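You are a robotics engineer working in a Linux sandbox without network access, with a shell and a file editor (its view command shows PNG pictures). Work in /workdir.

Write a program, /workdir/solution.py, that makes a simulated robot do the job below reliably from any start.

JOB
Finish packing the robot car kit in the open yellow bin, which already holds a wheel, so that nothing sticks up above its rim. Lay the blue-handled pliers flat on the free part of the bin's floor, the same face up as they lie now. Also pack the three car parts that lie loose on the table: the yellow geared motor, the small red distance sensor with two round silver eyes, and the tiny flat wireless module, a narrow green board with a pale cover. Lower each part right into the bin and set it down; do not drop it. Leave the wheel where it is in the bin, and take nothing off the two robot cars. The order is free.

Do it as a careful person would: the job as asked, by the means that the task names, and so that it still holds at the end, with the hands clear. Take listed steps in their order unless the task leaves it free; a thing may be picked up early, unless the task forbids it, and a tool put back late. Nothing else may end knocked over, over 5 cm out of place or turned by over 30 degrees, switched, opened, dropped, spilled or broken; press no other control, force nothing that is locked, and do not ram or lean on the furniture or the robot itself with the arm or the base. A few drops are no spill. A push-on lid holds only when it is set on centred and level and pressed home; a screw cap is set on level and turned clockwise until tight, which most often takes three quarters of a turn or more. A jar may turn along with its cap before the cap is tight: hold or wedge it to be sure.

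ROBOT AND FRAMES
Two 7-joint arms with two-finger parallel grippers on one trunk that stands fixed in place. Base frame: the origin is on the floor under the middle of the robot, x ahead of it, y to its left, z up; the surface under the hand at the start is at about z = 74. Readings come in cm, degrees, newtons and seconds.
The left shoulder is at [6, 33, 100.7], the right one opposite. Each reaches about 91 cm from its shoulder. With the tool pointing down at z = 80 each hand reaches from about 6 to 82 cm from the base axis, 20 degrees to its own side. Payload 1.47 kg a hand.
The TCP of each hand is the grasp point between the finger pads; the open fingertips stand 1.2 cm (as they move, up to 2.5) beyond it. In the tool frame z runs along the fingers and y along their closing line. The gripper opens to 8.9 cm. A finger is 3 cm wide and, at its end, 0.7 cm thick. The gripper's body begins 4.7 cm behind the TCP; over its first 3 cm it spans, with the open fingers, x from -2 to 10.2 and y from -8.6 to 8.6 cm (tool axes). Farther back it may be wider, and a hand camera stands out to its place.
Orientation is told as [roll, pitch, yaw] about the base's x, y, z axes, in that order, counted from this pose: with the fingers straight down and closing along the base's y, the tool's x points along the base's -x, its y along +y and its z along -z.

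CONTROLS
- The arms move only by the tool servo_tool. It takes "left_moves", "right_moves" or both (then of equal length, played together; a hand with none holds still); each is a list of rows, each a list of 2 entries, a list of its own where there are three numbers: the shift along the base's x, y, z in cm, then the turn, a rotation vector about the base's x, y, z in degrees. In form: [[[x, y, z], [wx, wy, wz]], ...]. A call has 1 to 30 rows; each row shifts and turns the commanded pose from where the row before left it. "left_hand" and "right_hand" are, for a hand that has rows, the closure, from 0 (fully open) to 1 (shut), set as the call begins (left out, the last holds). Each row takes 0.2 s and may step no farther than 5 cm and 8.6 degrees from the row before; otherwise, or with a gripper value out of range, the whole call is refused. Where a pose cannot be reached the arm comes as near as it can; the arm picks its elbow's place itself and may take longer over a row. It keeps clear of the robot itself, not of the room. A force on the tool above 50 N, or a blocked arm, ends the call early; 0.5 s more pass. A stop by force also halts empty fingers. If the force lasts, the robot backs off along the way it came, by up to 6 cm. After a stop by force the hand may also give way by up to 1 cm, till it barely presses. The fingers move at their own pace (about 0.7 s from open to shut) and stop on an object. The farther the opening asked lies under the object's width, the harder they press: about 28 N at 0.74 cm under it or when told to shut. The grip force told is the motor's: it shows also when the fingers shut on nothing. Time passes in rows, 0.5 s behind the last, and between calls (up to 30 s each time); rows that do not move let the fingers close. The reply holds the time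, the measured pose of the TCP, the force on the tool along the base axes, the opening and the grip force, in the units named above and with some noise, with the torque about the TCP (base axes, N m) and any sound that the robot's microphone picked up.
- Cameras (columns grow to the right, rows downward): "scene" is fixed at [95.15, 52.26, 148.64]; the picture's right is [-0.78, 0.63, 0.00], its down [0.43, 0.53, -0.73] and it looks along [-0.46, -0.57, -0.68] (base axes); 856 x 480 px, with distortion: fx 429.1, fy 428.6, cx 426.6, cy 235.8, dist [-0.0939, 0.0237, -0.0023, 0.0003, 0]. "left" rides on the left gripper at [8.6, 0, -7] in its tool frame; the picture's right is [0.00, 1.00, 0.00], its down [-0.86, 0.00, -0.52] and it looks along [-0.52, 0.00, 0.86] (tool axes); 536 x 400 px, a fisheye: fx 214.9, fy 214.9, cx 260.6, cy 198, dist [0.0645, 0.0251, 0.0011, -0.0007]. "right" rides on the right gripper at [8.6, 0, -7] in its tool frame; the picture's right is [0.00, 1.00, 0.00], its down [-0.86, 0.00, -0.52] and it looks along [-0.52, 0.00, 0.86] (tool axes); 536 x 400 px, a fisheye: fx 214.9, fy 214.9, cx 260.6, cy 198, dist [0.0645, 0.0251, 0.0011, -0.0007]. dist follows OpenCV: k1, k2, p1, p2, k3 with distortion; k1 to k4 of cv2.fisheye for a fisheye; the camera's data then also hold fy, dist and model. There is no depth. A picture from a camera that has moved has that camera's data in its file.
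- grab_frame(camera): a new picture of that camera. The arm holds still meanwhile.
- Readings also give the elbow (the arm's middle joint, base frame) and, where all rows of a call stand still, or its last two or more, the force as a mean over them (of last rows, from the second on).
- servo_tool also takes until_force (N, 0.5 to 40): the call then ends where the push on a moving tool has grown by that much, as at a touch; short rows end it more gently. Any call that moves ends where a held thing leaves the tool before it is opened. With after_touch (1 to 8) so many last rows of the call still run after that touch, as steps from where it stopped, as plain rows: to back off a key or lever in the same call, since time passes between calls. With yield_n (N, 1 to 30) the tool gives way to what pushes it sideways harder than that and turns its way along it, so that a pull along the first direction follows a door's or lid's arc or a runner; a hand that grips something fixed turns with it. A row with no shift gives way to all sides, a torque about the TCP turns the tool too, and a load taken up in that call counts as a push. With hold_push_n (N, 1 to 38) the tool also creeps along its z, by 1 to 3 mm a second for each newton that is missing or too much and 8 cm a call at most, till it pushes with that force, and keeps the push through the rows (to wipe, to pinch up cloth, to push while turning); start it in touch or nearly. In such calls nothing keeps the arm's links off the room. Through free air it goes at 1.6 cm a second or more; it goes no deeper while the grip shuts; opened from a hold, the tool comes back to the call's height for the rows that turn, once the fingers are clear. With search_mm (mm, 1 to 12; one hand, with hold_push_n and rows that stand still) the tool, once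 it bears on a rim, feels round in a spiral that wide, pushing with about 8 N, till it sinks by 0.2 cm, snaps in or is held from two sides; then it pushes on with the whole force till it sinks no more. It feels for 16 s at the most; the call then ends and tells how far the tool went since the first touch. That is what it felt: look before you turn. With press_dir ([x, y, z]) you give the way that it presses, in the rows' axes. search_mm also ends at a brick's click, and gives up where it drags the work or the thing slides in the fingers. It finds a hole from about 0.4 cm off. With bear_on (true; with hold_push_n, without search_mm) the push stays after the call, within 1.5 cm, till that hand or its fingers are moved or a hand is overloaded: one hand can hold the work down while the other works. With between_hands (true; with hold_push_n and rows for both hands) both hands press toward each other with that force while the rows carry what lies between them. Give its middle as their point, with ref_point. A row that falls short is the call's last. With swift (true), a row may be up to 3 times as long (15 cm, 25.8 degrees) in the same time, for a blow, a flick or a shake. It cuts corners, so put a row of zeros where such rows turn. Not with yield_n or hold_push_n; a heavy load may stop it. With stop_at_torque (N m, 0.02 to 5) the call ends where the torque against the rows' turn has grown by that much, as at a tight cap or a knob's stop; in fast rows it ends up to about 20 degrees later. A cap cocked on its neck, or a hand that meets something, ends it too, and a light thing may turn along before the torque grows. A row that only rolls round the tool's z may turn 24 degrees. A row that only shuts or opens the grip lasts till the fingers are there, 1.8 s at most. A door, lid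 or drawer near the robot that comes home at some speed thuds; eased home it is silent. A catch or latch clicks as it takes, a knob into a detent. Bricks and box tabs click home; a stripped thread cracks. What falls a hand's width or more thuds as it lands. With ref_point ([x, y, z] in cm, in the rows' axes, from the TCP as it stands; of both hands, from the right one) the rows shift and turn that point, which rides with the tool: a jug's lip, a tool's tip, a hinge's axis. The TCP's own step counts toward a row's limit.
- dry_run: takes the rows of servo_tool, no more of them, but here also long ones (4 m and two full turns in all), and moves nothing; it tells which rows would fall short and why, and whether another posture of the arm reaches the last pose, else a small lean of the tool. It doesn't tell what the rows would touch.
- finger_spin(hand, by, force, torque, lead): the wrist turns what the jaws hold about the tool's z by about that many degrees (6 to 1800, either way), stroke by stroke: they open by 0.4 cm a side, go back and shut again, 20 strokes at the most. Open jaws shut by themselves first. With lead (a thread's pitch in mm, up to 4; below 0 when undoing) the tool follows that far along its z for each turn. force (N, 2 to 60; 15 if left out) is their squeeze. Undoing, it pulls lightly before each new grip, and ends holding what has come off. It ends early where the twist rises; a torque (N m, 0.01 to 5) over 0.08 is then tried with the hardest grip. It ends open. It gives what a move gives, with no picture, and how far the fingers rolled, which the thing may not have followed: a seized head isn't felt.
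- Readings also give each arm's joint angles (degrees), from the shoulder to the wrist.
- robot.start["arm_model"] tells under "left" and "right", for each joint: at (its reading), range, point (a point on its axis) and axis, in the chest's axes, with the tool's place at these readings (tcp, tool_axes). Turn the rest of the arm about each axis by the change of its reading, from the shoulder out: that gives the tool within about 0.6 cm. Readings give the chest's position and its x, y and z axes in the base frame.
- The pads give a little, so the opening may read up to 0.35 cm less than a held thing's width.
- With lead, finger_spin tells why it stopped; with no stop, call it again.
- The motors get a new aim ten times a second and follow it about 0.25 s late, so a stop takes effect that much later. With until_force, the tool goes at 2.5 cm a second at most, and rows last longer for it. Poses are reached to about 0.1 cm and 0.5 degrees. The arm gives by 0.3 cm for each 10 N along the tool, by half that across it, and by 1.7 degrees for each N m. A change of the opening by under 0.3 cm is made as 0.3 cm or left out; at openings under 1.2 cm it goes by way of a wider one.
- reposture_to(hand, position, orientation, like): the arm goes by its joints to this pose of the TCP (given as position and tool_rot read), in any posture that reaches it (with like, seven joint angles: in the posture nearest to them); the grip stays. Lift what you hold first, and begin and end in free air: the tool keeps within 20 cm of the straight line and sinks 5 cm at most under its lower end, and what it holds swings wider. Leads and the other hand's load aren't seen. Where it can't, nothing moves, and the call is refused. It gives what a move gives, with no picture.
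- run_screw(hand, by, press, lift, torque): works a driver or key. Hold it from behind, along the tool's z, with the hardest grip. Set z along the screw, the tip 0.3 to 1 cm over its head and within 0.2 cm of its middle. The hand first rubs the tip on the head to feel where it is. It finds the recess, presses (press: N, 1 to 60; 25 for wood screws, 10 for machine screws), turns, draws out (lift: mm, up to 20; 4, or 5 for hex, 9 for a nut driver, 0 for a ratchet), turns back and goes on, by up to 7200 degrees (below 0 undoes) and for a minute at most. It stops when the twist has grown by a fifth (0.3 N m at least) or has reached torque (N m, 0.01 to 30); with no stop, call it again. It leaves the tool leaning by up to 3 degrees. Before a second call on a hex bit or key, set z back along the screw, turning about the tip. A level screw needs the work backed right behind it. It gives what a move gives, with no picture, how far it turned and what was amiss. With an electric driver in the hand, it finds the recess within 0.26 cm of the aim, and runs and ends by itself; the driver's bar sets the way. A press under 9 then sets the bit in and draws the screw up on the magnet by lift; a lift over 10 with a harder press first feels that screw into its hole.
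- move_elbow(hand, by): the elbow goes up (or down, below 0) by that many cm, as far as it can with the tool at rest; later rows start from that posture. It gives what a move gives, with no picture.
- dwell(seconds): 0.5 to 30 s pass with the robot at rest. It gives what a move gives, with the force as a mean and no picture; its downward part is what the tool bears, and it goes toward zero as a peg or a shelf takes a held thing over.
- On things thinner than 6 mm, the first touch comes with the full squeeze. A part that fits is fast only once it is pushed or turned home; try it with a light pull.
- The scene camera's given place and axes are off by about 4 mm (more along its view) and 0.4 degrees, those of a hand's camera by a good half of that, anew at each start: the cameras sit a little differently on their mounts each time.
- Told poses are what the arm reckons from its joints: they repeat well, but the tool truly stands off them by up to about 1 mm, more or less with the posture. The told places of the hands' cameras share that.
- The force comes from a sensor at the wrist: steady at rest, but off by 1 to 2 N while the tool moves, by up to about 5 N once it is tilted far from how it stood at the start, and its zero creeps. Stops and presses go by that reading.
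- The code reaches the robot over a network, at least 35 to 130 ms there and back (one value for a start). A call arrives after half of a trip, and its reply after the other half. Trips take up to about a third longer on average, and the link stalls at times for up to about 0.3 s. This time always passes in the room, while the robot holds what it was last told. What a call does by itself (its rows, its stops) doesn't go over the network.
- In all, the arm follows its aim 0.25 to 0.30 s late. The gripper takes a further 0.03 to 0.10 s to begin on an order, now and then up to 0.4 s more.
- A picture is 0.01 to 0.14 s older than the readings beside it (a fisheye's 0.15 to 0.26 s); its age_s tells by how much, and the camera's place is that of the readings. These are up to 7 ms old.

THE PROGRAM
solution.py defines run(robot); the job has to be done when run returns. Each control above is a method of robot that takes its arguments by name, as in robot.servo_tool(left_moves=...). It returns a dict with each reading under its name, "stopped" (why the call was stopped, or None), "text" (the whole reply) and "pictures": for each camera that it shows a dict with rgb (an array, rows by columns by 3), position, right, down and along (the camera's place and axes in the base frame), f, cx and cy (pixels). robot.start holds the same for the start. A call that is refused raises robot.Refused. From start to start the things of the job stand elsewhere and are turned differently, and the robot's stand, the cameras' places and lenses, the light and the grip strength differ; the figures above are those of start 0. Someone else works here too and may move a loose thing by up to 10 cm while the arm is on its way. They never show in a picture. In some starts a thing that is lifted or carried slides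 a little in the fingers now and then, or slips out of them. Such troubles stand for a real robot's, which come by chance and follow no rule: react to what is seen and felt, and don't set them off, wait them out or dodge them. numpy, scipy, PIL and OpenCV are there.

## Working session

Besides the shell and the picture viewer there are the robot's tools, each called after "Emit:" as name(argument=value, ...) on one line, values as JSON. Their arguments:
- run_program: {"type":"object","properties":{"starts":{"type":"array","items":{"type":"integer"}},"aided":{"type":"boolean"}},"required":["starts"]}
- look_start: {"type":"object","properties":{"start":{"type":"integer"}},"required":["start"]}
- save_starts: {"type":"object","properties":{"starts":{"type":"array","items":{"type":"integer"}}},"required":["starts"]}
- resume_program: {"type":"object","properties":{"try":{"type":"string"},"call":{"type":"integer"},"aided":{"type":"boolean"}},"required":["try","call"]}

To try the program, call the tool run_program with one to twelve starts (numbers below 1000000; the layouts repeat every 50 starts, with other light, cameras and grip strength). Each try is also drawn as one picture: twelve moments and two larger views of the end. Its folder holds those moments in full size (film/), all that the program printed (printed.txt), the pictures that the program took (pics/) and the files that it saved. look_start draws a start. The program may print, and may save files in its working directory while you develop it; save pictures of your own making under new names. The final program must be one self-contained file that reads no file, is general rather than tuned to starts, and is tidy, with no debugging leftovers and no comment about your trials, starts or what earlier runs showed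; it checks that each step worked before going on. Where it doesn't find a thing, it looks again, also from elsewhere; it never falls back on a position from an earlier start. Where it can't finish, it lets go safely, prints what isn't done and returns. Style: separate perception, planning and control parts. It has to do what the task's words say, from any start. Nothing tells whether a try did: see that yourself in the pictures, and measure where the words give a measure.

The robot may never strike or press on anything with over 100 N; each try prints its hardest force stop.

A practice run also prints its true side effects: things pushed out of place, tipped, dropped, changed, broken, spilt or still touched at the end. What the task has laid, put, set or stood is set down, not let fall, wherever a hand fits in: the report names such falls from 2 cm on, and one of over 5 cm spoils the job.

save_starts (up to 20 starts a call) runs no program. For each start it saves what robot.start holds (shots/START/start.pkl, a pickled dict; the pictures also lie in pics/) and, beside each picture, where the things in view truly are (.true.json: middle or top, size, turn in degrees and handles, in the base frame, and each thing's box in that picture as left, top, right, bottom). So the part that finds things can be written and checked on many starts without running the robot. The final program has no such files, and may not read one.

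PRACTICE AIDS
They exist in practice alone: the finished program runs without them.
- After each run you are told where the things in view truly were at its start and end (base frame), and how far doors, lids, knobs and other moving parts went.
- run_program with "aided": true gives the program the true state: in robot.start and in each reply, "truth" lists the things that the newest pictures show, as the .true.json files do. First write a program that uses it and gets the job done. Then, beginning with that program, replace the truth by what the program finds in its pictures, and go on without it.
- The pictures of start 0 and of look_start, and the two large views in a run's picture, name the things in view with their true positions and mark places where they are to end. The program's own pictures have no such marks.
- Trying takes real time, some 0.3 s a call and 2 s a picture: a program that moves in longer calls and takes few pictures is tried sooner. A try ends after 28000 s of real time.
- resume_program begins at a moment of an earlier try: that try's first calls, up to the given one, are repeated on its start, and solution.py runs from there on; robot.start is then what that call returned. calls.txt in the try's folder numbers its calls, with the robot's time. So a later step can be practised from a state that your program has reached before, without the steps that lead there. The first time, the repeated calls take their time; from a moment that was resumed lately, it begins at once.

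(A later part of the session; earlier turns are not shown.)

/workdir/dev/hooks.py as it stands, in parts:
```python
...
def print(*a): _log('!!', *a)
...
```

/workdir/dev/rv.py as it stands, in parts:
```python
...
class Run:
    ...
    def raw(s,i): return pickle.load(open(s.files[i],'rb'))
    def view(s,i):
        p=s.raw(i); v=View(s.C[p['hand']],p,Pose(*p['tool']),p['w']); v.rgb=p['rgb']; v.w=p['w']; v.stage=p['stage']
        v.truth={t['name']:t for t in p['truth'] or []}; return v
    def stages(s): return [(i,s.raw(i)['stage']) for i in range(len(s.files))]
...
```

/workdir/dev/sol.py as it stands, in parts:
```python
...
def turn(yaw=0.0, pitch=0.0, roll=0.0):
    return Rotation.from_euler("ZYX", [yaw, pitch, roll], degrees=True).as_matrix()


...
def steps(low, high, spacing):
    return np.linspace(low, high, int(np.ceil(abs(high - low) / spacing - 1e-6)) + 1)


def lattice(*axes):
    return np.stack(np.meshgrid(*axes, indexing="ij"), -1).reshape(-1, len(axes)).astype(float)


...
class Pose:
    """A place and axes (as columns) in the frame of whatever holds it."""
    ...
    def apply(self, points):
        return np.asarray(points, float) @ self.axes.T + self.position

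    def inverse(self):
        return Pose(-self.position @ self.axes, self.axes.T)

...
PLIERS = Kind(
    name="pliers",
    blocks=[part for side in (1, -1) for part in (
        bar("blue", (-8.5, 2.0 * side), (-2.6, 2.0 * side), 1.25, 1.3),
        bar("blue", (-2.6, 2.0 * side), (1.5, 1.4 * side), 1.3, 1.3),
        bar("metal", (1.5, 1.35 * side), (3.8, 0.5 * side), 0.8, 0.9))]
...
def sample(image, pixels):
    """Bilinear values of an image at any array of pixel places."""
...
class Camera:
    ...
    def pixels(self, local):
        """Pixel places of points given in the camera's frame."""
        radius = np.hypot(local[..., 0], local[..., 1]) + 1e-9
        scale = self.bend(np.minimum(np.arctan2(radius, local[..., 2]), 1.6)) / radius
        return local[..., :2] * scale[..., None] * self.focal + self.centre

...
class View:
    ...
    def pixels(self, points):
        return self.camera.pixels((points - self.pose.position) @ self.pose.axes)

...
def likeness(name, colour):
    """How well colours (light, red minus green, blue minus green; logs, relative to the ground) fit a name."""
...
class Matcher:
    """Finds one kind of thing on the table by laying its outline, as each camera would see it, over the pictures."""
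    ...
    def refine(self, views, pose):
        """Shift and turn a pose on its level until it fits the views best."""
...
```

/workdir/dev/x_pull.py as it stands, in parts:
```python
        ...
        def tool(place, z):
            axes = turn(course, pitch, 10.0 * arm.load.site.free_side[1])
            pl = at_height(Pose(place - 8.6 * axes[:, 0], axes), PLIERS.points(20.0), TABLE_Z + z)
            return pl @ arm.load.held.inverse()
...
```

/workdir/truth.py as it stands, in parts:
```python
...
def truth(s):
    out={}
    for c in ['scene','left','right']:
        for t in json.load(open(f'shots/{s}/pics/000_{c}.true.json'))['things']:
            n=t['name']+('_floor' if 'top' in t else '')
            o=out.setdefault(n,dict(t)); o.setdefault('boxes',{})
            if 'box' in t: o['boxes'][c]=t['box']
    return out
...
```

```bash
cd /workdir; cat src/c_view.py src/d_match.py
```

```text
# ======================================================================================================
# Perception
# ======================================================================================================

def sample(image, pixels):
    """Bilinear values of an image at any array of pixel places."""
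    flat = np.ascontiguousarray(pixels, np.float32).reshape(-1, 2)
    count = len(flat)
    grid = np.zeros((-(-count // 1024) * 1024, 2), np.float32)
    grid[:count] = flat
    values = cv2.remap(image, grid.reshape(-1, 1024, 2), None, cv2.INTER_LINEAR, borderMode=cv2.BORDER_CONSTANT)
    return values.reshape((-1,) + image.shape[2:])[:count].reshape(pixels.shape[:-1] + image.shape[2:])


def disc(radius):
    return (np.hypot(*np.mgrid[-radius:radius + 1, -radius:radius + 1]) < radius + 0.5).astype(np.uint8)


class Camera:
    """A hand's fisheye camera: its lens and its mount in the tool frame."""

    def __init__(self, picture, tool):
        self.focal = np.array([picture["f"], picture["fy"]])
        self.centre = np.array([picture["cx"], picture["cy"]])
        self.lens = np.array(picture["dist"], float)
        self.mount = tool.inverse() @ self.told_pose(picture)
        height, width = picture["rgb"].shape[:2]
        self.size = (height, width)
        across = (np.stack(np.meshgrid(np.arange(width), np.arange(height)), -1) - self.centre) / self.focal
        bent = np.linalg.norm(across, axis=-1) + 1e-9
        table = np.linspace(0, 1.6, 400)
        angle = np.interp(bent, self.bend(table), table)
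        self.rays = np.dstack([across * (np.sin(angle) / bent)[..., None], np.cos(angle)])
        self.usable = (bent < 1.2) & (across[..., 1] < 0.57)

    @staticmethod
    def told_pose(picture):
        return Pose(np.array(picture["position"], float),
                    np.array([picture["right"], picture["down"], picture["along"]], float).T)

    def bend(self, angle):
        return angle * np.polyval(np.r_[self.lens[::-1], 1.0], angle * angle)

    def pixels(self, local):
        """Pixel places of points given in the camera's frame."""
        radius = np.hypot(local[..., 0], local[..., 1]) + 1e-9
        scale = self.bend(np.minimum(np.arctan2(radius, local[..., 2]), 1.6)) / radius
        return local[..., :2] * scale[..., None] * self.focal + self.centre

    def tool_pixels(self, points, offset=0.0):
        return self.pixels(self.mount.inverse().apply(points) - offset)

    def calibrate(self, pictures):
        """Find how far the camera sits off its told place, from the outline of the open fingertips."""
        brightest = np.max([picture["rgb"] for picture in pictures], axis=0).mean(2).astype(np.float32)
        bright = cv2.GaussianBlur(np.minimum(brightest, np.percentile(brightest[self.usable], 15)), (0, 0), 0.8)
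        tip, inner = tip_reach(FULL_OPENING), FULL_OPENING / 2
        edges = [([1.5, inner + 0.2, tip], [1.5, inner + 0.6, tip]),
                 ([-1.2, inner, tip - 0.1], [1.0, inner, tip - 0.1]),
                 ([-1.5, inner, tip - 2.4], [-1.5, inner, tip - 0.6])]
        points, normals = [], []
        for side, (a, b) in itertools.product((1, -1), edges):
            line = np.linspace(a, b, 8) * [1, side, 1]
            run = np.gradient(self.tool_pixels(line), axis=0)
            points.append(line)
            normals.append(side * run[:, ::-1] * [1, -1] / np.linalg.norm(run, axis=1, keepdims=True))
        points, normals = np.vstack(points), np.vstack(normals)

        def contrast(offsets, reach):
            pixels = self.tool_pixels(points, offsets[..., None, :])
            return (sample(bright, pixels + reach * normals) - sample(bright, pixels - reach * normals)).mean(-1)

        offset = np.zeros(3)
        for span, reach in ((0.8, 2.0), (0.16, 1.2), (0.04, 1.2)):
            offsets = offset + lattice(*[np.linspace(-span, span, 17)] * 3)
            offset = offsets[np.argmax(contrast(offsets, reach))]
        self.mount = self.mount.shifted(self.mount.axes @ offset)


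class View:
    """One picture with its camera's pose, its colours relative to the table's and its bare-table mask."""

    def __init__(self, camera, picture, tool, opening):
        self.camera = camera
        self.tool = tool
        self.pose = Pose(tool.apply(camera.mount.position), camera.told_pose(picture).axes)
        self.rays = (camera.rays @ self.pose.axes.T).astype(np.float32)
        self.fingers = self.covered([camera.tool_pixels(part) for part in finger_parts(opening)], 1)
        self.visible = camera.usable & ~self.fingers
        logs = np.log(cv2.GaussianBlur(picture["rgb"].astype(np.float32), (0, 0), 0.6) + 10.0)
        light = logs @ np.float32([0.3, 0.5, 0.2])
        colour = np.dstack([light, logs[..., 0] - logs[..., 1], logs[..., 2] - logs[..., 1]])
        slope = np.hypot(*np.gradient(cv2.GaussianBlur(light, (0, 0), 0.9)))
        table = self.table_pixels(colour, slope)
        self.colour = colour - np.median(colour[table], axis=0)
        self.bare = self.bare_table(slope, table)
        self.layers = np.dstack([self.colour, self.visible * (1 + self.bare)]).astype(np.float32)

    def covered(self, outlines, margin):
        """The mask of the hulls of sets of pixel places, widened by a margin."""
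        mask = np.zeros(self.camera.size, np.uint8)
        for outline in outlines:
            cv2.fillConvexPoly(mask, cv2.convexHull(outline.round().astype(np.int32)), 1)
        return cv2.dilate(mask, disc(margin)) > 0

    def patch(self, sighting, margin):
        return self.covered([self.pixels(sighting.pose.apply(sighting.kind.points(20.0)))], margin)

    def table_pixels(self, colour, slope):
        """The bright, smooth and nearly grey pixels below the horizon: mostly the table's top."""
        grey = self.visible & (self.rays[..., 2] < -0.3) & (np.abs(colour[..., 1:]).max(2) < 0.3)
        if grey.sum() < 500:
            return self.visible
        lit = grey & (colour[..., 0] > np.percentile(colour[grey][:, 0], 90) - 0.35)
        return lit & (slope <= np.percentile(slope[lit], 80))

    def bare_table(self, slope, table):
        """Large grey regions without edges or lines; soft shadows count as table."""
        light = self.colour[..., 0]
        tint = np.abs(cv2.GaussianBlur(self.colour, (0, 0), 1.2)[..., 1:]).max(2)
        detail = np.abs(cv2.GaussianBlur(light, (0, 0), 0.8) - cv2.GaussianBlur(light, (0, 0), 1.6))
        smooth = detail < max(0.008, 5.0 * np.median(detail[table])) * (1 - np.minimum(light, 0))
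        plain = self.visible & smooth & (slope < 0.045) & (tint < 0.08) & (light > -1.2)
        plain = cv2.morphologyEx(plain.astype(np.uint8), cv2.MORPH_OPEN, np.ones((3, 3), np.uint8))
        count, labels, stats, _ = cv2.connectedComponentsWithStats(plain, connectivity=4)
        area = stats[:, cv2.CC_STAT_AREA]
        level = np.bincount(labels.ravel(), light.ravel(), count) / np.maximum(area, 1)
        keep = (area > 500) & (level > -0.6)
        keep[0] = False
        return keep[labels]

    def evenly_lit(self):
        """The layers with each pixel's light taken against that of its neighbourhood."""
        light = self.colour[..., 0]
        ground = cv2.medianBlur(np.clip(200 + 60 * light, 0, 255).astype(np.uint8), 31).astype(np.float32)
        return np.dstack([1.3 * (light - (cv2.GaussianBlur(ground, (0, 0), 2) - 200) / 60), self.layers[..., 1:]])

    def pixels(self, points):
        return self.camera.pixels((points - self.pose.position) @ self.pose.axes)

    def ground(self, mask, height=0.0):
        """Where the rays of the masked pixels meet the level that high above the table."""
        rays = self.rays[mask]
        length = (TABLE_Z + height - self.pose.position[2]) / np.minimum(rays[:, 2], -1e-3)
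        return self.pose.position + rays * length[:, None]


def ramp(value, low, high):
    return np.clip((value - low) / (high - low), 0.0, 1.0)


def likeness(name, colour):
    """How well colours (light, red minus green, blue minus green; logs, relative to the ground) fit a name."""
    light, red, blue = colour[..., 0], colour[..., 1], colour[..., 2]
    if name == "blue":
        return ramp(blue - red, 0.12, 0.55) * ramp(blue, 0.05, 0.2)
    if name == "yellow":
        return ramp(-blue, 0.3, 1.1) * ramp(red, 0.6, 0.4)
    if name == "red":
        return ramp(red, 0.08, 0.45) * ramp(blue, -0.45, -0.2)
    if name == "green":
        return ramp(-red, 0.04, 0.35) * ramp(blue, 0.05, -0.08) * ramp(light, 0.0, -0.3)
    grey = ramp(np.maximum(np.abs(red), np.abs(blue)), 0.45, 0.12)
    if name == "dark":
        return ramp(light, -0.1, -0.7) * (0.3 + 0.7 * grey)
    if name == "metal":
        return grey
    if name == "white":
        return grey * ramp(light, -0.2, 0.2)
    return grey * ramp(light, -0.6, -0.1)


@dataclass
class Sighting:
    """Where a thing is and how well the pictures bear that out; a score of 0 stands for a mere guess."""
    kind: Kind
    pose: Pose
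    score: float


class Matcher:
    """Finds one kind of thing on the table by laying its outline, as each camera would see it, over the pictures."""
    LEVEL = TABLE_Z
    WITNESSES = 2
    WEIGHTS = {"rim": 2.0, "halo": 0.7, "metal": 0.7}

    def __init__(self, kind):
        self.kind = kind
        self.outlines = {}

    def layers(self, view):
        return view.layers

    def fit(self, name, colour, bare):
        """How well colours, and whether they are the bare table's, suit the part of the outline with that name."""
        if name == "halo":
            return 0.12 + 0.88 * bare
        if name == "rim":
            return (1 - likeness(self.kind.mark.colour, colour)) * likeness("pale", colour)
        return likeness(name, colour) * (1 - 0.9 * bare)

    def outline(self, direction):
        """The points seen along a direction in the thing's frame, by colour, with a rim and a halo around them."""
        key = tuple(np.round(6 * direction / np.linalg.norm(direction)).astype(int))
        if key not in self.outlines:
            self.outlines[key] = self.cast(np.array(key) / np.linalg.norm(key) + [1e-4, 2e-4, 3e-4])
        return self.outlines[key]

    def cast(self, direction):
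        kind = self.kind
        first = np.array([1.0, 0, 0]) - direction * direction[0]
        first /= np.linalg.norm(first)
        plane = np.array([first, np.cross(direction, first)])
        spans = np.abs(kind.points(20.0) @ plane.T).max(0) + 1.8
        across = [steps(-span, span, kind.grain) for span in spans]
        origins = lattice(*across) @ plane
        depths = []
        for part in kind.blocks:
            start, run = part.pose.inverse().apply(origins), direction @ part.pose.axes
            ends = np.array([(-part.half - start) / run, (part.half - start) / run])
            enter, leave = ends.min(0).max(1), ends.max(0).min(1)
            depths.append(np.where(enter < leave, enter, np.inf))
        depth = np.min(depths, axis=0)
        colours = np.array([part.colour for part in kind.blocks])[np.argmin(depths, axis=0)]
        hit = np.isfinite(depth)
        missed = ~hit.reshape(len(across[0]), -1)
        apart, nearest = ndimage.distance_transform_edt(missed, kind.grain, return_indices=True)
        apart, depth = apart.ravel(), depth.reshape(apart.shape)[tuple(nearest)].ravel()
        surface = origins + depth[:, None] * direction
        groups = {"rim": surface[~hit & (apart < 3.1 * kind.grain)],
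                  "halo": surface[(apart > 1.3) & (apart < 1.7)][::3]}
        groups.update({name: surface[hit & (colours == name)] for name in sorted(set(colours[hit]))})
        return {name: points for name, points in groups.items() if len(points) > 3}

    def scores(self, view, poses, thinning=1):
        """The fit (0 to 1) of nearly alike poses in one view, and the share of the thing that is in sight."""
        groups = self.outline((poses[0].position - view.pose.position) @ poses[0].axes)
        groups = {name: points[::thinning if len(points) > 12 * thinning else 1] for name, points in groups.items()}
        points = np.vstack(list(groups.values())) @ np.array([pose.axes.T for pose in poses])
        values = sample(self.layers(view), view.pixels(points + np.array([pose.position for pose in poses])[:, None]))
        ends = np.cumsum([len(group) for group in groups.values()])
        parts = dict(zip(groups, np.split(values, ends[:-1], axis=1)))
        grey = (parts["rim"][..., 3] > 0.99) * (likeness("metal", parts["rim"]) + 0.01) + 1e-6
        ground = np.average(parts["rim"][..., 0], axis=1, weights=grey)
        total = np.full(len(poses), 0.0 if self.kind.mark.colour in groups else -3.0)
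        weights = [self.WEIGHTS.get(name, 1.0) for name in parts]
        for (name, part), weight in zip(parts.items(), weights):
            fit = self.fit(name, part[..., :3] - np.outer(ground, [1, 0, 0])[:, None], np.maximum(part[..., 3] - 1, 0))
            seen = part[..., 3] > 0.99
            total += weight * np.log(((fit * seen).sum(1) + 0.3) / (seen.sum(1) + 1.0))
        in_sight = (values[:, ends[1]:, 3] > 0.99).mean(1)
        return np.exp(total / sum(weights)) * ramp(in_sight, 0.1, 0.55), in_sight

    def seeds(self, view):
        """Where patches like the thing's mark are seen."""
        mark = self.kind.mark
        mask = (self.fit(mark.colour, self.layers(view), 0.0) > 0.45) & view.visible & (view.rays[..., 2] < -0.3)
        count, labels, stats, _ = cv2.connectedComponentsWithStats(mask.astype(np.uint8))
        if count < 2:
            return []
        places = view.ground(mask, self.LEVEL - TABLE_Z - self.kind.points(20.0)[:, 2].min())
        sizes = stats[1:, cv2.CC_STAT_AREA]
        middles = np.array([np.bincount(labels[mask], axis)[1:] for axis in places.T]).T / sizes[:, None]
        ranges = np.linalg.norm(middles - view.pose.position, axis=1)
        areas = sizes * (ranges / view.camera.focal[0]) ** 2
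        return middles[(areas > mark.area[0]) & (areas < mark.area[1]) & (ranges < 48) & (sizes > 5)]

    def guess(self, view, seed):
        """The best coarse pose in each way of lying that puts the thing's mark on the seed."""
        kind = self.kind
        shifts = lattice(*[np.array([-2.5, 0, 2.5]) * kind.grain] * 2, [0])
        found = []
        for roll in kind.rolls:
            level = kind.resting(0, 0, 0, roll, self.LEVEL)
            best = (0.0, None)
            for yaw in range(0, 360, 10 if kind is PLIERS else 20):
                axes = turn(yaw) @ level.axes
                poses = [Pose((seed - axes @ key + shift) * [1, 1, 0] + level.position, axes)
                         for key in self.kind.mark.points for shift in shifts]
                scores = self.scores(view, poses, thinning=5)[0]
                if scores.max() > best[0]:
                    best = (scores.max(), poses[int(np.argmax(scores))])
            found.append(Sighting(kind, best[1], best[0]))
        return found

    def best_views(self, views, pose):
        """The views that bear a pose out best, among those that have it in sight."""
        rated = []
        for view in views:
            if np.linalg.norm(view.pose.position - pose.position) < 50:
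                (score,), (seen,) = self.scores(view, [pose], thinning=2)
                if seen > 0.55:
                    rated.append((score * (0.7 + 0.3 * seen), view))
        return [view for _, view in sorted(rated, key=lambda item: -item[0])[:self.WITNESSES]]

    def refine(self, views, pose):
        """Shift and turn a pose on its level until it fits the views best."""
        moves = lattice([0, -1, 1], [0, -1, 1], [0, -1, 1])
        swing = np.degrees(1.5 / self.kind.points(20.0)[:, 0].max())
        for step in (0.3, 0.15, 0.07, 0.03):
            for _ in range(6):
                poses = [Pose(pose.position + [x, y, 0], turn(swing * yaw) @ pose.axes) for x, y, yaw in moves * step]
                scores = np.mean([self.scores(view, poses)[0] for view in views], axis=0)
                pose = poses[int(np.argmax(scores))]
                if np.argmax(scores) == 0:
                    break
        return Sighting(self.kind, pose, float(scores.max()))

    def search(self, views, allowed, hints=()):
        """Sightings at allowed places, best first. Hinted poses are tried even where the thing's mark does not show."""
        guesses = [guess for view in views for seed in self.seeds(view) if allowed(seed)
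                   for guess in self.guess(view, seed) if guess.score > 0.3]
        guesses += [Sighting(self.kind, pose, 1.0) for pose in hints]
        found, tried = [], []
        for guess in sorted(guesses, key=lambda item: -item.score):
            if len(tried) >= 12 + len(hints) or any(alike(guess.pose, other) for other in tried):
                continue
            tried.append(guess.pose)
            chosen = self.best_views(views, guess.pose)
            if len(chosen) >= min(len(views), self.WITNESSES - 1):
                found.append(self.refine(chosen, guess.pose))
        return sorted(found, key=lambda item: -item.score)


class ShadeMatcher(Matcher):
    """Suggests where the module may lie in deep shade: only its pattern of dark, pale and dark stands out there.

    Other things show that pattern too, so more views have to agree on a pose.
    """
    WITNESSES = 4

    def __init__(self):
        blocks = [replace(part, colour="pale" if part.colour == "white" else "dark") for part in MODULE.blocks]
        super().__init__(replace(MODULE, blocks=blocks, mark=Mark("dark", [(-1.35, 0, 0)], (0.4, 4.0))))

    def layers(self, view):
        return view.evenly_lit

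    def hints(self, views, allowed):
        poses = [sighting.pose for sighting in self.search(views, allowed)[:4]]
        return poses + [Pose(pose.position, turn(180) @ pose.axes) for pose in poses]


class BinMatcher(Matcher):
    """Finds a thing on the bin's yellow floor. The motor's own yellow is only a little brighter and stronger."""
    LEVEL = TABLE_Z + FLOOR_HEIGHT
    WEIGHTS = {"rim": 1.5, "halo": 0.0, "yellow": 2.5}

    def layers(self, view):
        return view.evenly_lit

    def fit(self, name, colour, bare):
        """In the bin's shade all colours are weaker, and those of small parts blur into yellow."""
        light, red, blue = colour[..., 0], colour[..., 1], colour[..., 2]
        if name == "rim":
            return ramp(-blue, 0.2, 0.5) * (ramp(-blue, 1.2, 0.9) if self.kind is MOTOR else 1)
        if name == "yellow":
            return ramp(-blue, 0.9, 1.2) * ramp(light, -0.2, 0.05)
        if name == "blue":
            return ramp(blue - red, -0.1, 0.3)
        if name == "green":
            return ramp(red, 0.08, -0.08) * ramp(blue, 0.0, -0.2)
        if name == "red":
            return ramp(red, 0.13, 0.25) * ramp(blue, -0.65, -0.4)
        if name == "dark":
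            return ramp(light, 0.05, -0.3) * ramp(blue, -0.7, -0.4)
        grey = ramp(blue, -0.6, -0.3) * ramp(blue - red, 0.2, 0.05)
        return grey * ramp(light, -0.2 if name == "white" else -1.0, 0.0)
```

```bash
cd /workdir; sed -n 200,220p runs/047_start4487/calls.txt | cut -c1-200; cat > dev/t_gape.py <<'E'
from rv import *
import re
PIV=np.array([5.0,0,0])
def gape(v,held,side):
    line=lattice(steps(-8,-2,0.5),[2.0*side],[0.4])-PIV
    angles=steps(-6,44,2)
    pts=np.array([(v.tool@held).apply(PIV+line@turn(-side*a).T) for a in angles])
    f=likeness('blue',sample(v.colour,v.pixels(pts))).mean(1)
    return angles[np.argmax(f)],f.max(),f[3]
M=Matcher(PLIERS)
ims=[]
for log in sorted(glob.glob('/workdir/runs/0[34]*/log.txt')):
    t=open(log).read()
    if 'RAKE' not in t: continue
    name=log.split('/')[-2]
    try: R=Run(name)
    except Exception as e: print(name,e); continue
    for i,s in R.stages():
        p=R.raw(i)
        if p['load'] and p['load']['kind']=='pliers':
            v=R.view(i); held=Pose(*p['load']['held']); side=-np.sign(p['load']['site'][1])
            f=M.refine([v],v.tool@held)
            a=gape(v,held,side); b=gape(v,v.tool.inverse()@f.pose,side)
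            pl=(v.tool@held)
            print(name,i,s,'u%.1f'%p['load']['site'][0],'score %.2f'%f.score,'gape %d %.2f %.2f'%a,'| refined %d %.2f %.2f'%b,'pitch %.0f rise %.0f'%(-np.degrees(np.arcsin(pl.axes[2,0])),np.degrees(np.arcsin(side*pl.axes[2,1]))),'true tilt',v.truth.get('pliers',{}).get('tilt'))
E
cd dev; python3 t_gape.py
```

```text
200 395.3 s dwell
201 395.4 s grab_frame
202 412.0 s reposture_to
203 413.2 s servo_tool
204 417.7 s reposture_to
205 419.7 s servo_tool
206 420.8 s dwell
207 420.8 s grab_frame
208 422.6 s servo_tool
209 426.3 s servo_tool
210 429.5 s servo_tool
211 430.3 s servo_tool
212 431.8 s servo_tool
213 434.0 s servo_tool
214 439.9 s servo_tool
215 441.0 s dwell
216 441.1 s grab_frame
217 442.2 s servo_tool
218 445.8 s servo_tool
219 445.9 s grab_frame
220 447.8 s servo_tool
030_start107 47 measure_load u-3.2 score 0.91 gape -2 1.00 0.99 | refined -2 1.00 0.99 pitch 8 rise 8 true tilt 11
030_start107 48  u-3.2 score 0.92 gape -2 1.00 1.00 | refined -2 1.00 1.00 pitch 8 rise 8 true tilt 10
030_start107 59 stow u-2.0 score 0.42 gape 2 0.77 0.69 | refined 2 0.67 0.62 pitch 1 rise 10 true tilt 10
030_start115 23 measure_load u-3.2 score 0.86 gape 0 0.77 0.77 | refined -2 0.69 0.68 pitch 8 rise 8 true tilt 13
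030_start115 24  u-3.2 score 0.89 gape 0 0.70 0.70 | refined 0 0.70 0.70 pitch 8 rise 8 true tilt 12
030_start115 46 stow u-2.0 score 0.46 gape 2 0.80 0.75 | refined 0 0.75 0.75 pitch 0 rise 10 true tilt 10
031_start115 23 measure_load u-3.2 score 0.89 gape 0 0.73 0.73 | refined 0 0.69 0.69 pitch 8 rise 8 true tilt 12
031_start115 24  u-3.2 score 0.87 gape -2 0.69 0.67 | refined 0 0.69 0.69 pitch 8 rise 8 true tilt 14
032_start101 24 measure_load u-3.2 score 0.81 gape -4 1.00 1.00 | refined -4 1.00 1.00 pitch 8 rise 7 true tilt 10
032_start101 25  u-3.2 score 0.87 gape -2 1.00 1.00 | refined -4 1.00 1.00 pitch 9 rise 8 true tilt 8
032_start101 36 stow u-2.0 score 0.46 gape 2 0.77 0.66 | refined 2 0.83 0.77 pitch 1 rise 10 true tilt 11
032_start115 22 measure_load u-3.2 score 0.94 gape 2 0.77 0.71 | refined 2 0.84 0.76 pitch 8 rise 8 true tilt 11
032_start115 23  u-3.2 score 0.93 gape 2 0.81 0.76 | refined 2 0.79 0.76 pitch 8 rise 8 true tilt 9
032_start115 40 stow u-2.0 score 0.44 gape 2 0.82 0.75 | refined 0 0.82 0.82 pitch 1 rise 10 true tilt 9
033_start21 22 measure_load u-3.2 score 0.87 gape 2 0.85 0.77 | refined 0 0.76 0.76 pitch 8 rise 8 true tilt None
033_start21 23  u-3.2 score 0.90 gape 0 0.75 0.75 | refined 0 0.75 0.75 pitch 8 rise 8 true tilt None
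033_start21 40 stow u-2.0 score 0.44 gape 2 0.81 0.73 | refined 0 0.86 0.86 pitch 1 rise 10 true tilt None
033_start26 30 measure_load u-3.2 score 0.91 gape 2 0.89 0.82 | refined 0 0.85 0.85 pitch 8 rise 8 true tilt None
033_start26 31  u-3.2 score 0.91 gape 0 0.85 0.85 | refined 0 0.84 0.84 pitch 8 rise 8 true tilt None
033_start26 55 stow u-2.0 score 0.49 gape 2 0.81 0.73 | refined 0 0.77 0.77 pitch 1 rise 10 true tilt None
035_start29 22 measure_load u-3.2 score 0.94 gape 2 0.85 0.77 | refined 2 0.85 0.77 pitch 8 rise 8 true tilt None
036_start151 27 measure_load u-3.2 score 0.78 gape -4 1.00 1.00 | refined -2 1.00 1.00 pitch 8 rise 8 true tilt 10
036_start151 28  u-3.2 score 0.81 gape -4 1.00 1.00 | refined -4 1.00 1.00 pitch 8 rise 8 true tilt 6
036_start151 39 stow u-2.0 score 0.46 gape 2 0.81 0.72 | refined 0 0.77 0.77 pitch 1 rise 10 true tilt 10
036_start157 47 measure_load u-3.2 score 0.92 gape -2 1.00 1.00 | refined -2 1.00 0.99 pitch 8 rise 8 true tilt 10
036_start157 48  u-3.2 score 0.92 gape -2 1.00 1.00 | refined -2 1.00 1.00 pitch 8 rise 8 true tilt 10
036_start157 59 stow u-2.0 score 0.44 gape 2 0.96 0.92 | refined 0 0.98 0.98 pitch 1 rise 9 true tilt 9
036_start165 22 measure_load u-3.2 score 0.68 gape 0 0.57 0.57 | refined -2 0.70 0.66 pitch 8 rise 8 true tilt 18
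036_start165 23  u-3.2 score 0.73 gape -2 1.00 1.00 | refined 0 1.00 1.00 pitch 8 rise 8 true tilt 6
036_start165 40 stow u-2.0 score 0.45 gape 2 0.70 0.66 | refined 0 0.69 0.69 pitch 1 rise 10 true tilt 10
036_start71 25 measure_load u-3.2 score 0.92 gape 2 0.85 0.77 | refined 0 0.81 0.81 pitch 8 rise 8 true tilt 11
036_start71 26  u-3.2 score 0.87 gape 0 0.83 0.83 | refined 0 0.77 0.77 pitch 8 rise 8 true tilt 8
036_start71 43 stow u-2.0 score 0.42 gape 2 0.83 0.77 | refined 2 0.75 0.69 pitch 1 rise 10 true tilt 10
036_start78 40 measure_load u-3.2 score 0.82 gape -2 1.00 1.00 | refined -2 1.00 1.00 pitch 8 rise 8 true tilt 11
036_start78 41  u-3.2 score 0.85 gape -4 1.00 0.99 | refined -4 1.00 1.00 pitch 9 rise 8 true tilt 8
036_start78 58 stow u-2.0 score 0.46 gape 2 0.82 0.76 | refined 0 0.75 0.75 pitch 0 rise 10 true tilt 9
036_start79 25 measure_load u-3.2 score 0.94 gape 2 0.85 0.77 | refined 2 0.84 0.78 pitch 8 rise 8 true tilt 11
036_start79 26  u-3.2 score 0.92 gape 0 0.78 0.78 | refined 0 0.80 0.80 pitch 8 rise 8 true tilt 8
036_start79 43 stow u-2.0 score 0.44 gape 2 0.83 0.77 | refined 0 0.69 0.69 pitch 1 rise 10 true tilt 8
044_start128 42 measure_load u-3.2 score 0.92 gape 2 0.84 0.83 | refined 0 0.83 0.83 pitch 18 rise 10 true tilt 19
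044_start128 43  u-3.2 score 0.87 gape 0 0.82 0.82 | refined 2 0.78 0.74 pitch 12 rise 9 true tilt 8
044_start128 54 stow u-2.0 score 0.46 gape 2 0.74 0.69 | refined 2 0.70 0.69 pitch 0 rise 10 true tilt 9
044_start137 40 measure_load u-5.5 score 0.73 gape 16 0.85 0.00 | refined 18 0.82 0.00 pitch 18 rise 9 true tilt 27
044_start137 41  u-5.5 score 0.74 gape 16 0.69 0.00 | refined 16 0.85 0.00 pitch 12 rise 10 true tilt 10
044_start137 62 stow u-2.0 score 0.42 gape 2 0.77 0.69 | refined 2 0.65 0.62 pitch 0 rise 10 true tilt 7
044_start201 49 measure_load u-3.2 score 0.92 gape 2 0.85 0.79 | refined 0 0.83 0.83 pitch 18 rise 10 true tilt 20
044_start201 50  u-3.2 score 0.88 gape 0 0.77 0.77 | refined 2 0.83 0.77 pitch 12 rise 9 true tilt 6
044_start201 61 stow u-2.0 score 0.46 gape 2 0.76 0.69 | refined 0 0.82 0.82 pitch 1 rise 10 true tilt 10
044_start207 48 measure_load u-3.2 score 0.83 gape -2 1.00 1.00 | refined -2 1.00 1.00 pitch 18 rise 10 true tilt 20
044_start207 49  u-3.2 score 0.86 gape -4 1.00 1.00 | refined -2 1.00 1.00 pitch 12 rise 9 true tilt 10
044_start207 60 stow u-2.0 score 0.39 gape 2 0.87 0.80 | refined 0 0.78 0.78 pitch 1 rise 10 true tilt 9
044_start215 23 measure_load u-3.2 score 0.82 gape -4 1.00 1.00 | refined -2 1.00 1.00 pitch 18 rise 9 true tilt 20
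044_start215 24  u-3.2 score 0.78 gape -4 1.00 1.00 | refined -4 1.00 1.00 pitch 12 rise 9 true tilt 13
044_start215 35 stow u-2.0 score 0.44 gape 2 0.78 0.70 | refined 2 0.74 0.73 pitch 1 rise 10 true tilt 10
044_start87 40 measure_load u-5.5 score 0.90 gape 2 1.00 0.92 | refined 0 1.00 1.00 pitch 18 rise 10 true tilt 20
044_start87 41  u-5.5 score 0.87 gape 2 0.95 0.92 | refined 0 0.99 0.99 pitch 12 rise 9 true tilt 12
044_start87 58 stow u-2.0 score 0.47 gape 2 0.76 0.68 | refined 2 0.76 0.70 pitch 1 rise 10 true tilt 10
045_start121 25 measure_load u-3.2 score 0.92 gape 2 0.85 0.77 | refined 2 0.85 0.77 pitch 13 rise 14 true tilt 18
045_start121 26  u-3.2 score 0.90 gape 2 0.78 0.77 | refined 0 0.77 0.77 pitch 7 rise 14 true tilt 13
045_start121 37 stow u-2.0 score 0.45 gape 2 0.80 0.73 | refined 0 0.79 0.79 pitch 1 rise 10 true tilt 9
045_start129 47  u-3.2 score 0.78 gape -4 1.00 0.99 | refined -4 1.00 0.98 pitch -0 rise 0 true tilt 1
045_start129 61  u-3.2 score 0.78 gape -4 1.00 0.99 | refined 0 1.00 1.00 pitch 0 rise -0 true tilt 1
045_start129 90 measure_load u-3.2 score 0.90 gape 2 0.84 0.77 | refined 0 0.77 0.77 pitch 18 rise 14 true tilt 22
045_start129 91  u-3.2 score 0.91 gape 0 0.77 0.77 | refined 0 0.77 0.77 pitch 12 rise 13 true tilt 14
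045_start129 102 stow u-2.0 score 0.50 gape 2 0.79 0.71 | refined 0 0.78 0.78 pitch 0 rise 10 true tilt 10
045_start178 26 measure_load u-3.2 score 0.91 gape 0 0.98 0.98 | refined 0 0.99 0.99 pitch 13 rise 14 true tilt 18
045_start178 27  u-3.2 score 0.88 gape 0 0.98 0.98 | refined 0 0.97 0.97 pitch 13 rise 14 true tilt 18
045_start178 46 measure_load u-3.2 score 0.93 gape 2 0.88 0.87 | refined 0 0.87 0.87 pitch 8 rise 8 true tilt 11
045_start178 47  u-3.2 score 0.90 gape 0 0.87 0.87 | refined 0 0.88 0.88 pitch 8 rise 8 true tilt 9
045_start178 74 measure_load u-3.2 score 0.91 gape 0 0.88 0.88 | refined 0 0.88 0.88 pitch 18 rise 14 true tilt 22
045_start178 75  u-3.2 score 0.92 gape 0 0.86 0.86 | refined 0 0.85 0.85 pitch 12 rise 13 true tilt 16
045_start178 86 stow u-2.0 score 0.47 gape 2 0.83 0.70 | refined 0 0.75 0.75 pitch 1 rise 10 true tilt 10
045_start187 44 measure_load u-5.5 score 0.90 gape 2 1.00 0.98 | refined 0 0.99 0.99 pitch 13 rise 14 true tilt 19
045_start187 45  u-5.5 score 0.88 gape 0 1.00 1.00 | refined 0 0.98 0.98 pitch 7 rise 14 true tilt 9
045_start187 56 stow u-2.0 score 0.43 gape 2 0.77 0.69 | refined 0 0.74 0.74 pitch 1 rise 10 true tilt 10
045_start251 27 measure_load u-3.2 score 0.80 gape -4 1.00 1.00 | refined -2 1.00 1.00 pitch 8 rise 8 true tilt 10
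045_start251 28  u-3.2 score 0.84 gape -4 1.00 0.98 | refined -4 1.00 0.96 pitch 8 rise 8 true tilt 7
045_start251 39 stow u-2.0 score 0.45 gape 2 0.83 0.75 | refined 0 0.83 0.83 pitch 1 rise 10 true tilt 9
045_start257 46 measure_load u-3.2 score 0.93 gape -2 1.00 1.00 | refined -2 1.00 1.00 pitch 8 rise 8 true tilt 11
045_start257 47  u-3.2 score 0.93 gape -2 1.00 1.00 | refined -2 1.00 1.00 pitch 8 rise 8 true tilt 9
045_start257 58 stow u-2.0 score 0.45 gape 2 0.82 0.74 | refined 0 0.83 0.83 pitch 0 rise 10 true tilt 10
045_start265 23 measure_load u-3.2 score 0.78 gape -4 1.00 1.00 | refined -4 1.00 1.00 pitch 18 rise 13 true tilt 22
045_start265 24  u-3.2 score 0.78 gape -4 1.00 1.00 | refined -4 1.00 0.98 pitch 12 rise 14 true tilt 16
045_start265 35 stow u-2.0 score 0.45 gape 2 0.84 0.76 | refined 0 0.81 0.81 pitch 1 rise 10 true tilt 10
045_start76 31 measure_load u-3.2 score 0.74 gape 20 0.91 0.00 | refined 20 0.85 0.00 pitch 8 rise 8 true tilt 18
045_start76 32  u-3.2 score 0.74 gape 18 0.69 0.00 | refined 20 0.76 0.00 pitch 8 rise 8 true tilt 6
045_start76 52 stow u-2.0 score 0.44 gape 2 0.77 0.66 | refined 0 0.69 0.69 pitch 0 rise 9 true tilt 9
046_start271828 41 measure_load u-3.2 score 0.72 gape -4 1.00 1.00 | refined -4 1.00 0.95 pitch 8 rise 8 true tilt 11
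046_start271828 42  u-3.2 score 0.75 gape -6 1.00 0.61 | refined -2 1.00 1.00 pitch 8 rise 8 true tilt 7
046_start271828 59 measure_load u-5.5 score 0.90 gape 0 1.00 1.00 | refined -2 1.00 1.00 pitch 18 rise 14 true tilt 22
046_start271828 60  u-5.5 score 0.87 gape -2 1.00 1.00 | refined -2 1.00 1.00 pitch 12 rise 14 true tilt 16
046_start271828 71 stow u-2.0 score 0.44 gape 2 0.79 0.71 | refined 0 0.77 0.77 pitch 1 rise 10 true tilt 9
046_start31418 36 measure_load u-3.2 score 0.74 gape 20 0.91 0.00 | refined 18 0.82 0.00 pitch 13 rise 13 true tilt 23
046_start31418 37  u-3.2 score 0.75 gape 18 0.62 0.00 | refined 18 0.76 0.00 pitch 7 rise 14 true tilt 1
046_start31418 64 stow u-2.0 score 0.43 gape 2 0.77 0.69 | refined 2 0.60 0.55 pitch 0 rise 10 true tilt 10
047_start4487 51 measure_load u-5.5 score 0.71 gape 14 0.78 0.00 | refined 14 0.77 0.00 pitch 13 rise 14 true tilt 21
047_start4487 52  u-5.5 score 0.71 gape 16 0.85 0.00 | refined 16 0.85 0.00 pitch 7 rise 14 true tilt 3
047_start4487 75 stow u-2.0 score 0.46 gape 2 0.77 0.69 | refined 2 0.74 0.70 pitch 0 rise 10 true tilt 10
```

```bash
cd /workdir; cat src/b_geometry.py | sed -n 1,120p; cat > solution.py <<'E'
import numpy as np
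from scipy.spatial.transform import Rotation
def run(robot):
    r=robot.start
    print(r['right_position'],r['right_tool_rot'],r['right_grip_width'])
    def pic(tag):
        robot.dwell(seconds=0.5); r=robot.grab_frame(camera='right'); s=robot.grab_frame(camera='scene')
        print(tag,r['right_position'],r['right_tool_rot'],r['right_grip_width'],[(t['centre'],t['yaw'],t['tilt']) for t in r['truth'] if t['name']=='pliers'])
    pic('pinched')
    robot.servo_tool(right_moves=[[[0,0,0.4],[0,0,0]]]); pic('0.4')
    robot.servo_tool(right_moves=[[[0,0,1],[0,0,0]]]*2); pic('2.4')
    robot.servo_tool(right_moves=[[[0,0,1],[0,0,0]]]*3); pic('5.4')
    robot.servo_tool(right_moves=[[[0,0,2],[0,0,0]]]*3); pic('11.4')
    a=np.radians(-25); along=np.array([np.cos(a),np.sin(a),0])
    for k in range(4):
        robot.servo_tool(right_moves=[[[0,0,0],(along*5).tolist()]]*2); pic('roll %d'%(10*k+10))
E
```

```text
# ======================================================================================================
# Geometry
# ======================================================================================================

TABLE_Z = 74.0
FULL_OPENING = 8.9
ANY_ANGLE = 181.0
FINGERS_DOWN = np.diag([-1.0, 1.0, -1.0])
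UP = np.array([0.0, 0.0, 1.0])


def turn(yaw=0.0, pitch=0.0, roll=0.0):
    return Rotation.from_euler("ZYX", [yaw, pitch, roll], degrees=True).as_matrix()


def tool_axes(yaw, tilt=0.0, lean=0.0):
    """Tool axes as columns. Tilt raises the camera's side, lean turns about the fingers' width."""
    return turn(yaw, tilt, lean) @ FINGERS_DOWN


def tool_angles(axes):
    """Yaw, tilt and lean of the tool."""
    return Rotation.from_matrix(axes @ FINGERS_DOWN).as_euler("ZYX", degrees=True)


def wrap(angle):
    return (angle + 180.0) % 360.0 - 180.0


def bearing(vector):
    return float(np.degrees(np.arctan2(vector[1], vector[0])))


def heading(angle):
    return turn(angle)[:, 0]


def steps(low, high, spacing):
    return np.linspace(low, high, int(np.ceil(abs(high - low) / spacing - 1e-6)) + 1)


def lattice(*axes):
    return np.stack(np.meshgrid(*axes, indexing="ij"), -1).reshape(-1, len(axes)).astype(float)


def segment(a, b, spacing):
    a, b = np.asarray(a, float), np.asarray(b, float)
    return np.linspace(a, b, len(steps(0, np.linalg.norm(b - a), spacing)))


def polyline(corners, spacing):
    return np.vstack([segment(a, b, spacing) for a, b in zip(corners[:-1], corners[1:])])


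def box_surface(x, y, z, spacing):
    points = lattice(*(steps(*span, spacing) for span in (x, y, z)))
    low, high = points.min(0), points.max(0)
    return points[(np.isclose(points, low) | np.isclose(points, high)).any(1)]


@dataclass
class Pose:
    """A place and axes (as columns) in the frame of whatever holds it."""
    position: np.ndarray
    axes: np.ndarray

    def apply(self, points):
        return np.asarray(points, float) @ self.axes.T + self.position

    def inverse(self):
        return Pose(-self.position @ self.axes, self.axes.T)

    def shifted(self, shift):
        return Pose(self.position + np.asarray(shift, float), self.axes)

    def __matmul__(self, other):
        return Pose(self.apply(other.position), self.axes @ other.axes)


def angle_between(first, second):
    return np.degrees(np.arccos(np.clip(((first * second).sum() - 1) / 2, -1, 1)))


def alike(a, b, distance=0.8, angle=25.0):
    return np.linalg.norm(a.position - b.position) < distance and angle_between(a.axes, b.axes) < angle


def flat_pose(x, y, yaw, z=TABLE_Z):
    return Pose(np.array([x, y, z], float), turn(yaw))


def tip_reach(opening):
    """How far the fingertips stand beyond the TCP; the linkage pushes them out as they close."""
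    return np.sqrt(5.5 ** 2 - (opening / 2 - 0.9) ** 2) - 3.0


def finger_parts(opening):
    """Point sets of the tips, shanks and links of both fingers, in the tool frame."""
    tip, inner = tip_reach(opening), opening / 2
    knuckle = np.array([0.0, 5.3 + 0.42 * opening, -3.6 - 0.25 * opening])
    link = polyline([[0, inner + 0.2, tip - 4], [0, inner + 1.5, tip - 3.3], knuckle,
                     [0, 5.0, knuckle[2] - 2.3]], 0.7)
    parts = [box_surface((-1.5, 1.5), (inner, inner + 0.7), (tip - 1.0, tip), 0.75),
             box_surface((-1.5, 1.5), (inner, inner + 1.0), (tip - 4.0, tip - 1.0), 1.0),
             np.vstack([link + [side, 0, 0] for side in (-0.6, 0.6)])]
    return parts + [part * [1, -1, 1] for part in parts]


def body_points():
    """Surface points of the gripper's body, its camera and the wrist flange, in the tool frame."""
    parts = [box_surface((-5.7, -3.3), (-1.6, 1.6), (-11.6, -8.0), 1.2),
             lattice(steps(-2, 3, 1.7), steps(-4, 4, 1.6), [-4.6]),
             segment([3.6, 0, -11.3], [8, 0, -8.4], 0.6)]
    for z in steps(-4.6, -15.1, 1.0):
        share = (-4.6 - z) / 10.5
        back, front = -2 - 1.7 * share, 3 + 0.7 * share
        half, cut = 5.25 - 0.55 * share ** 2, 0.8 + 1.7 * share
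        side = polyline([[back, 0, z], [back, half - cut, z], [back + cut, half, z], [front - cut, half, z],
                         [front, half - cut, z], [front, 0, z]], 1.3)
        parts += [side, side * [1, -1, 1]]
```

Emit:
resume_program(try="047_start4487", call=212, aided=true)

```text
start 4487: the program crashed; ended at 433 s after 3 calls; force stops 0; side effects: pliers is still touched; picture: runs/048_start4487/film.png
truly, at the start (base frame, cm): pliers middle [55.9, 9.6, 74.8], turned -85.0 degrees; parts bin top [31.0, -5.0, 74.4], turned 0.0 degrees; wireless module middle [84.8, 4.0, 74.3], turned 28.0 degrees; parts bin middle [31.0, -5.0, 80.2], turned 0.0 degrees; geared motor middle [45.8, -22.5, 75.1], turned -58.0 degrees; distance sensor middle [64.9, -23.4, 74.9], turned 157.0 degrees; spare wheel middle [34.4, 0.5, 75.6], turned -90.0 degrees; marker pen middle [48.0, 11.0, 74.9], turned -70.0 degrees; empty tape core middle [48.5, -30.5, 74.9], turned -90.0 degrees; cross screwdriver middle [47.5, 28.0, 75.5], turned -78.0 degrees; insulating tape middle [54.0, -24.0, 74.9], turned -90.0 degrees; tester plunger middle [52.5, -37.3, 75.9], slid to -0.0 (shut 0.0, open 0.8); battery tester middle [52.5, -41.5, 75.3], turned -90.0 degrees
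truly, at the end (base frame, cm): pliers middle [65.5, 7.6, 74.8], turned -24.0 degrees; parts bin top [31.0, -5.0, 74.4], turned 0.0 degrees; wireless module middle [84.8, 4.0, 74.3], turned 28.0 degrees; parts bin middle [31.0, -5.0, 80.2], turned 0.0 degrees; geared motor middle [45.8, -22.5, 75.1], turned -58.0 degrees; distance sensor middle [64.9, -23.4, 74.9], turned 157.0 degrees; marker pen middle [48.0, 11.0, 74.9], turned -70.0 degrees; computer power plug middle [70.1, 16.2, 74.4], turned -54.0 degrees; upload button middle [75.2, 13.1, 75.1], slid to -0.0 (shut 0.0, open 0.1); single-board computer middle [75.1, 15.7, 75.0], turned -54.0 degrees; jumper wire middle [74.6, 21.1, 77.4]; jumper wire middle [77.1, 17.7, 81.0]; jumper wire middle [79.1, 14.8, 80.0]; jumper wire middle [75.2, 22.3, 78.1]; flat data plug middle [80.0, 12.3, 75.4], turned 36.0 degrees; indicator light middle [74.0, 24.3, 76.0], turned -54.0 degrees
truly, parts that move: tester plunger slides from 0 (shut) to 8 (open) mm: -0 at the start, -0 to -0 on the way, -0 at the end; kitchen scale tare button slides from 0 (shut) to 2 (open) mm: -0 at the start, -0 to -0 on the way, -0 at the end; test wheel turns from 0 (shut) to 360 (open) degrees: -0 at the start, -0 to -0 on the way, -0 at the end; drive wheel turns from 0 (shut) to 360 (open) degrees: -0 at the start, -0 to -0 on the way, -0 at the end; upload button slides from 0 (shut) to 1 (open) mm: -0 at the start, -0 to -0 on the way, -0 at the end
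[59.38, 8.77, 76.9] [0.0, 48.0, 157.6] 1.4
Traceback (most recent call last):
  File "solution.py", line 9, in run
    pic('pinched')
    ~~~^^^^^^^^^^^
  File "solution.py", line 8, in pic
    print(tag,r['right_position'],r['right_tool_rot'],r['right_grip_width'],[(t['centre'],t['yaw'],t['tilt']) for t in r['truth'] if t['name']=='pliers'])
              ~^^^^^^^^^^^^^^^^^^
KeyError: 'right_position'
```

```bash
cd /workdir; python3 - <<'E'
s=open('solution.py').read()
s=s.replace("robot.dwell(seconds=0.5); r=robot.grab_frame(camera='right'); s=robot.grab_frame(camera='scene')","r=robot.dwell(seconds=0.5); s=robot.grab_frame(camera='right')").replace("in r['truth']","in s['truth']")
open('solution.py','w').write(s)
E
```

```text
(no output)
```

Emit:
resume_program(try="047_start4487", call=212, aided=true)

```text
start 4487: the program ran to its end; ended at 453 s after 26 calls; force stops 0; side effects: pliers is still touched; pliers doesn't lie flat; picture: runs/049_start4487/film.png
truly, at the start (base frame, cm): pliers middle [55.9, 9.6, 74.8], turned -85.0 degrees; parts bin top [31.0, -5.0, 74.4], turned 0.0 degrees; wireless module middle [84.8, 4.0, 74.3], turned 28.0 degrees; parts bin middle [31.0, -5.0, 80.2], turned 0.0 degrees; geared motor middle [45.8, -22.5, 75.1], turned -58.0 degrees; distance sensor middle [64.9, -23.4, 74.9], turned 157.0 degrees; spare wheel middle [34.4, 0.5, 75.6], turned -90.0 degrees; marker pen middle [48.0, 11.0, 74.9], turned -70.0 degrees; empty tape core middle [48.5, -30.5, 74.9], turned -90.0 degrees; cross screwdriver middle [47.5, 28.0, 75.5], turned -78.0 degrees; insulating tape middle [54.0, -24.0, 74.9], turned -90.0 degrees; tester plunger middle [52.5, -37.3, 75.9], slid to -0.0 (shut 0.0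, open 0.8); battery tester middle [52.5, -41.5, 75.3], turned -90.0 degrees
truly, at the end (base frame, cm): pliers middle [65.9, 10.6, 85.3], turned -4.0 degrees; wireless module middle [84.8, 4.0, 74.3], turned 28.0 degrees; parts bin middle [31.0, -5.0, 80.2], turned 0.0 degrees; geared motor middle [45.8, -22.5, 75.1], turned -58.0 degrees; distance sensor middle [64.9, -23.4, 74.9], turned 157.0 degrees; marker pen middle [48.0, 11.0, 74.9], turned -70.0 degrees; computer power plug middle [70.1, 16.2, 74.4], turned -54.0 degrees; jumper wire middle [77.1, 17.7, 81.0]; jumper wire middle [79.1, 14.8, 80.0]; jumper wire middle [74.6, 21.1, 77.4]; single-board computer middle [75.1, 15.7, 75.0], turned -54.0 degrees; jumper wire middle [77.9, -2.7, 82.7]; jumper wire middle [75.2, 22.3, 78.1]; jumper wire middle [78.6, 19.5, 80.2]; jumper wire middle [80.9, 0.6, 83.6]; jumper wire middle [79.3, 20.6, 81.2]
truly, parts that move: tester plunger slides from 0 (shut) to 8 (open) mm: -0 at the start, -0 to -0 on the way, -0 at the end; upload button slides from 0 (shut) to 1 (open) mm: -0 at the start, -0 to -0 on the way, -0 at the end
[59.38, 8.77, 76.9] [0.0, 48.0, 157.6] 1.4
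pinched [59.38, 8.77, 76.9] [0.0, 48.0, 157.6] 1.4 [([65.5, 7.6, 74.8], -24.0, 1)]
0.4 [59.38, 8.78, 77.24] [-0.2, 47.8, 157.6] 1.4 [([65.5, 7.6, 75.1], -23.0, 0)]
2.4 [59.36, 8.77, 79.25] [-0.2, 47.8, 157.6] 1.4 [([65.4, 7.6, 77.0], -23.0, 0)]
5.4 [59.41, 8.78, 82.29] [-0.2, 47.8, 157.6] 1.4 [([65.5, 7.6, 80.0], -23.0, 1)]
11.4 [59.41, 8.76, 88.25] [-0.2, 47.8, 157.6] 1.36 [([64.7, 8.0, 83.2], -22.0, 33)]
roll 10 [59.35, 8.78, 88.28] [-14.9, 47.4, 146.7] 1.36 [([65.0, 8.8, 83.5], -17.0, 28)]
roll 20 [59.32, 8.8, 88.21] [-29.2, 45.1, 136.3] 1.36 [([65.3, 9.5, 84.0], -12.0, 27)]
roll 30 [59.43, 8.85, 88.37] [-41.9, 41.3, 127.6] 1.36 [([65.8, 10.1, 84.7], -7.0, 29)]
roll 40 [59.34, 8.81, 88.29] [-52.7, 36.1, 120.8] 1.36 [([65.9, 10.6, 85.3], -4.0, 34)]
```

```bash
cd /workdir; ls runs/049_start4487/pics; python3 - <<'E'
import cv2,numpy as np,glob
f=sorted(glob.glob('runs/049_start4487/pics/*_right.png'))
ims=[cv2.imread(x) for x in f][-9:]
for im,x in zip(ims,f[-9:]): cv2.putText(im,x[-13:-10],(5,20),0,.7,(0,255,0),2)
cv2.imwrite('pics/a.png',np.vstack([np.hstack(ims[i:i+3]) for i in (0,3,6)]))
E
```

```text
250_right.json
250_right.png
253_right.json
253_right.png
256_right.json
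256_right.png
259_right.json
259_right.png
262_right.json
262_right.png
265_right.json
265_right.png
268_right.json
268_right.png
271_right.json
271_right.png
275_right.json
275_right.png
```

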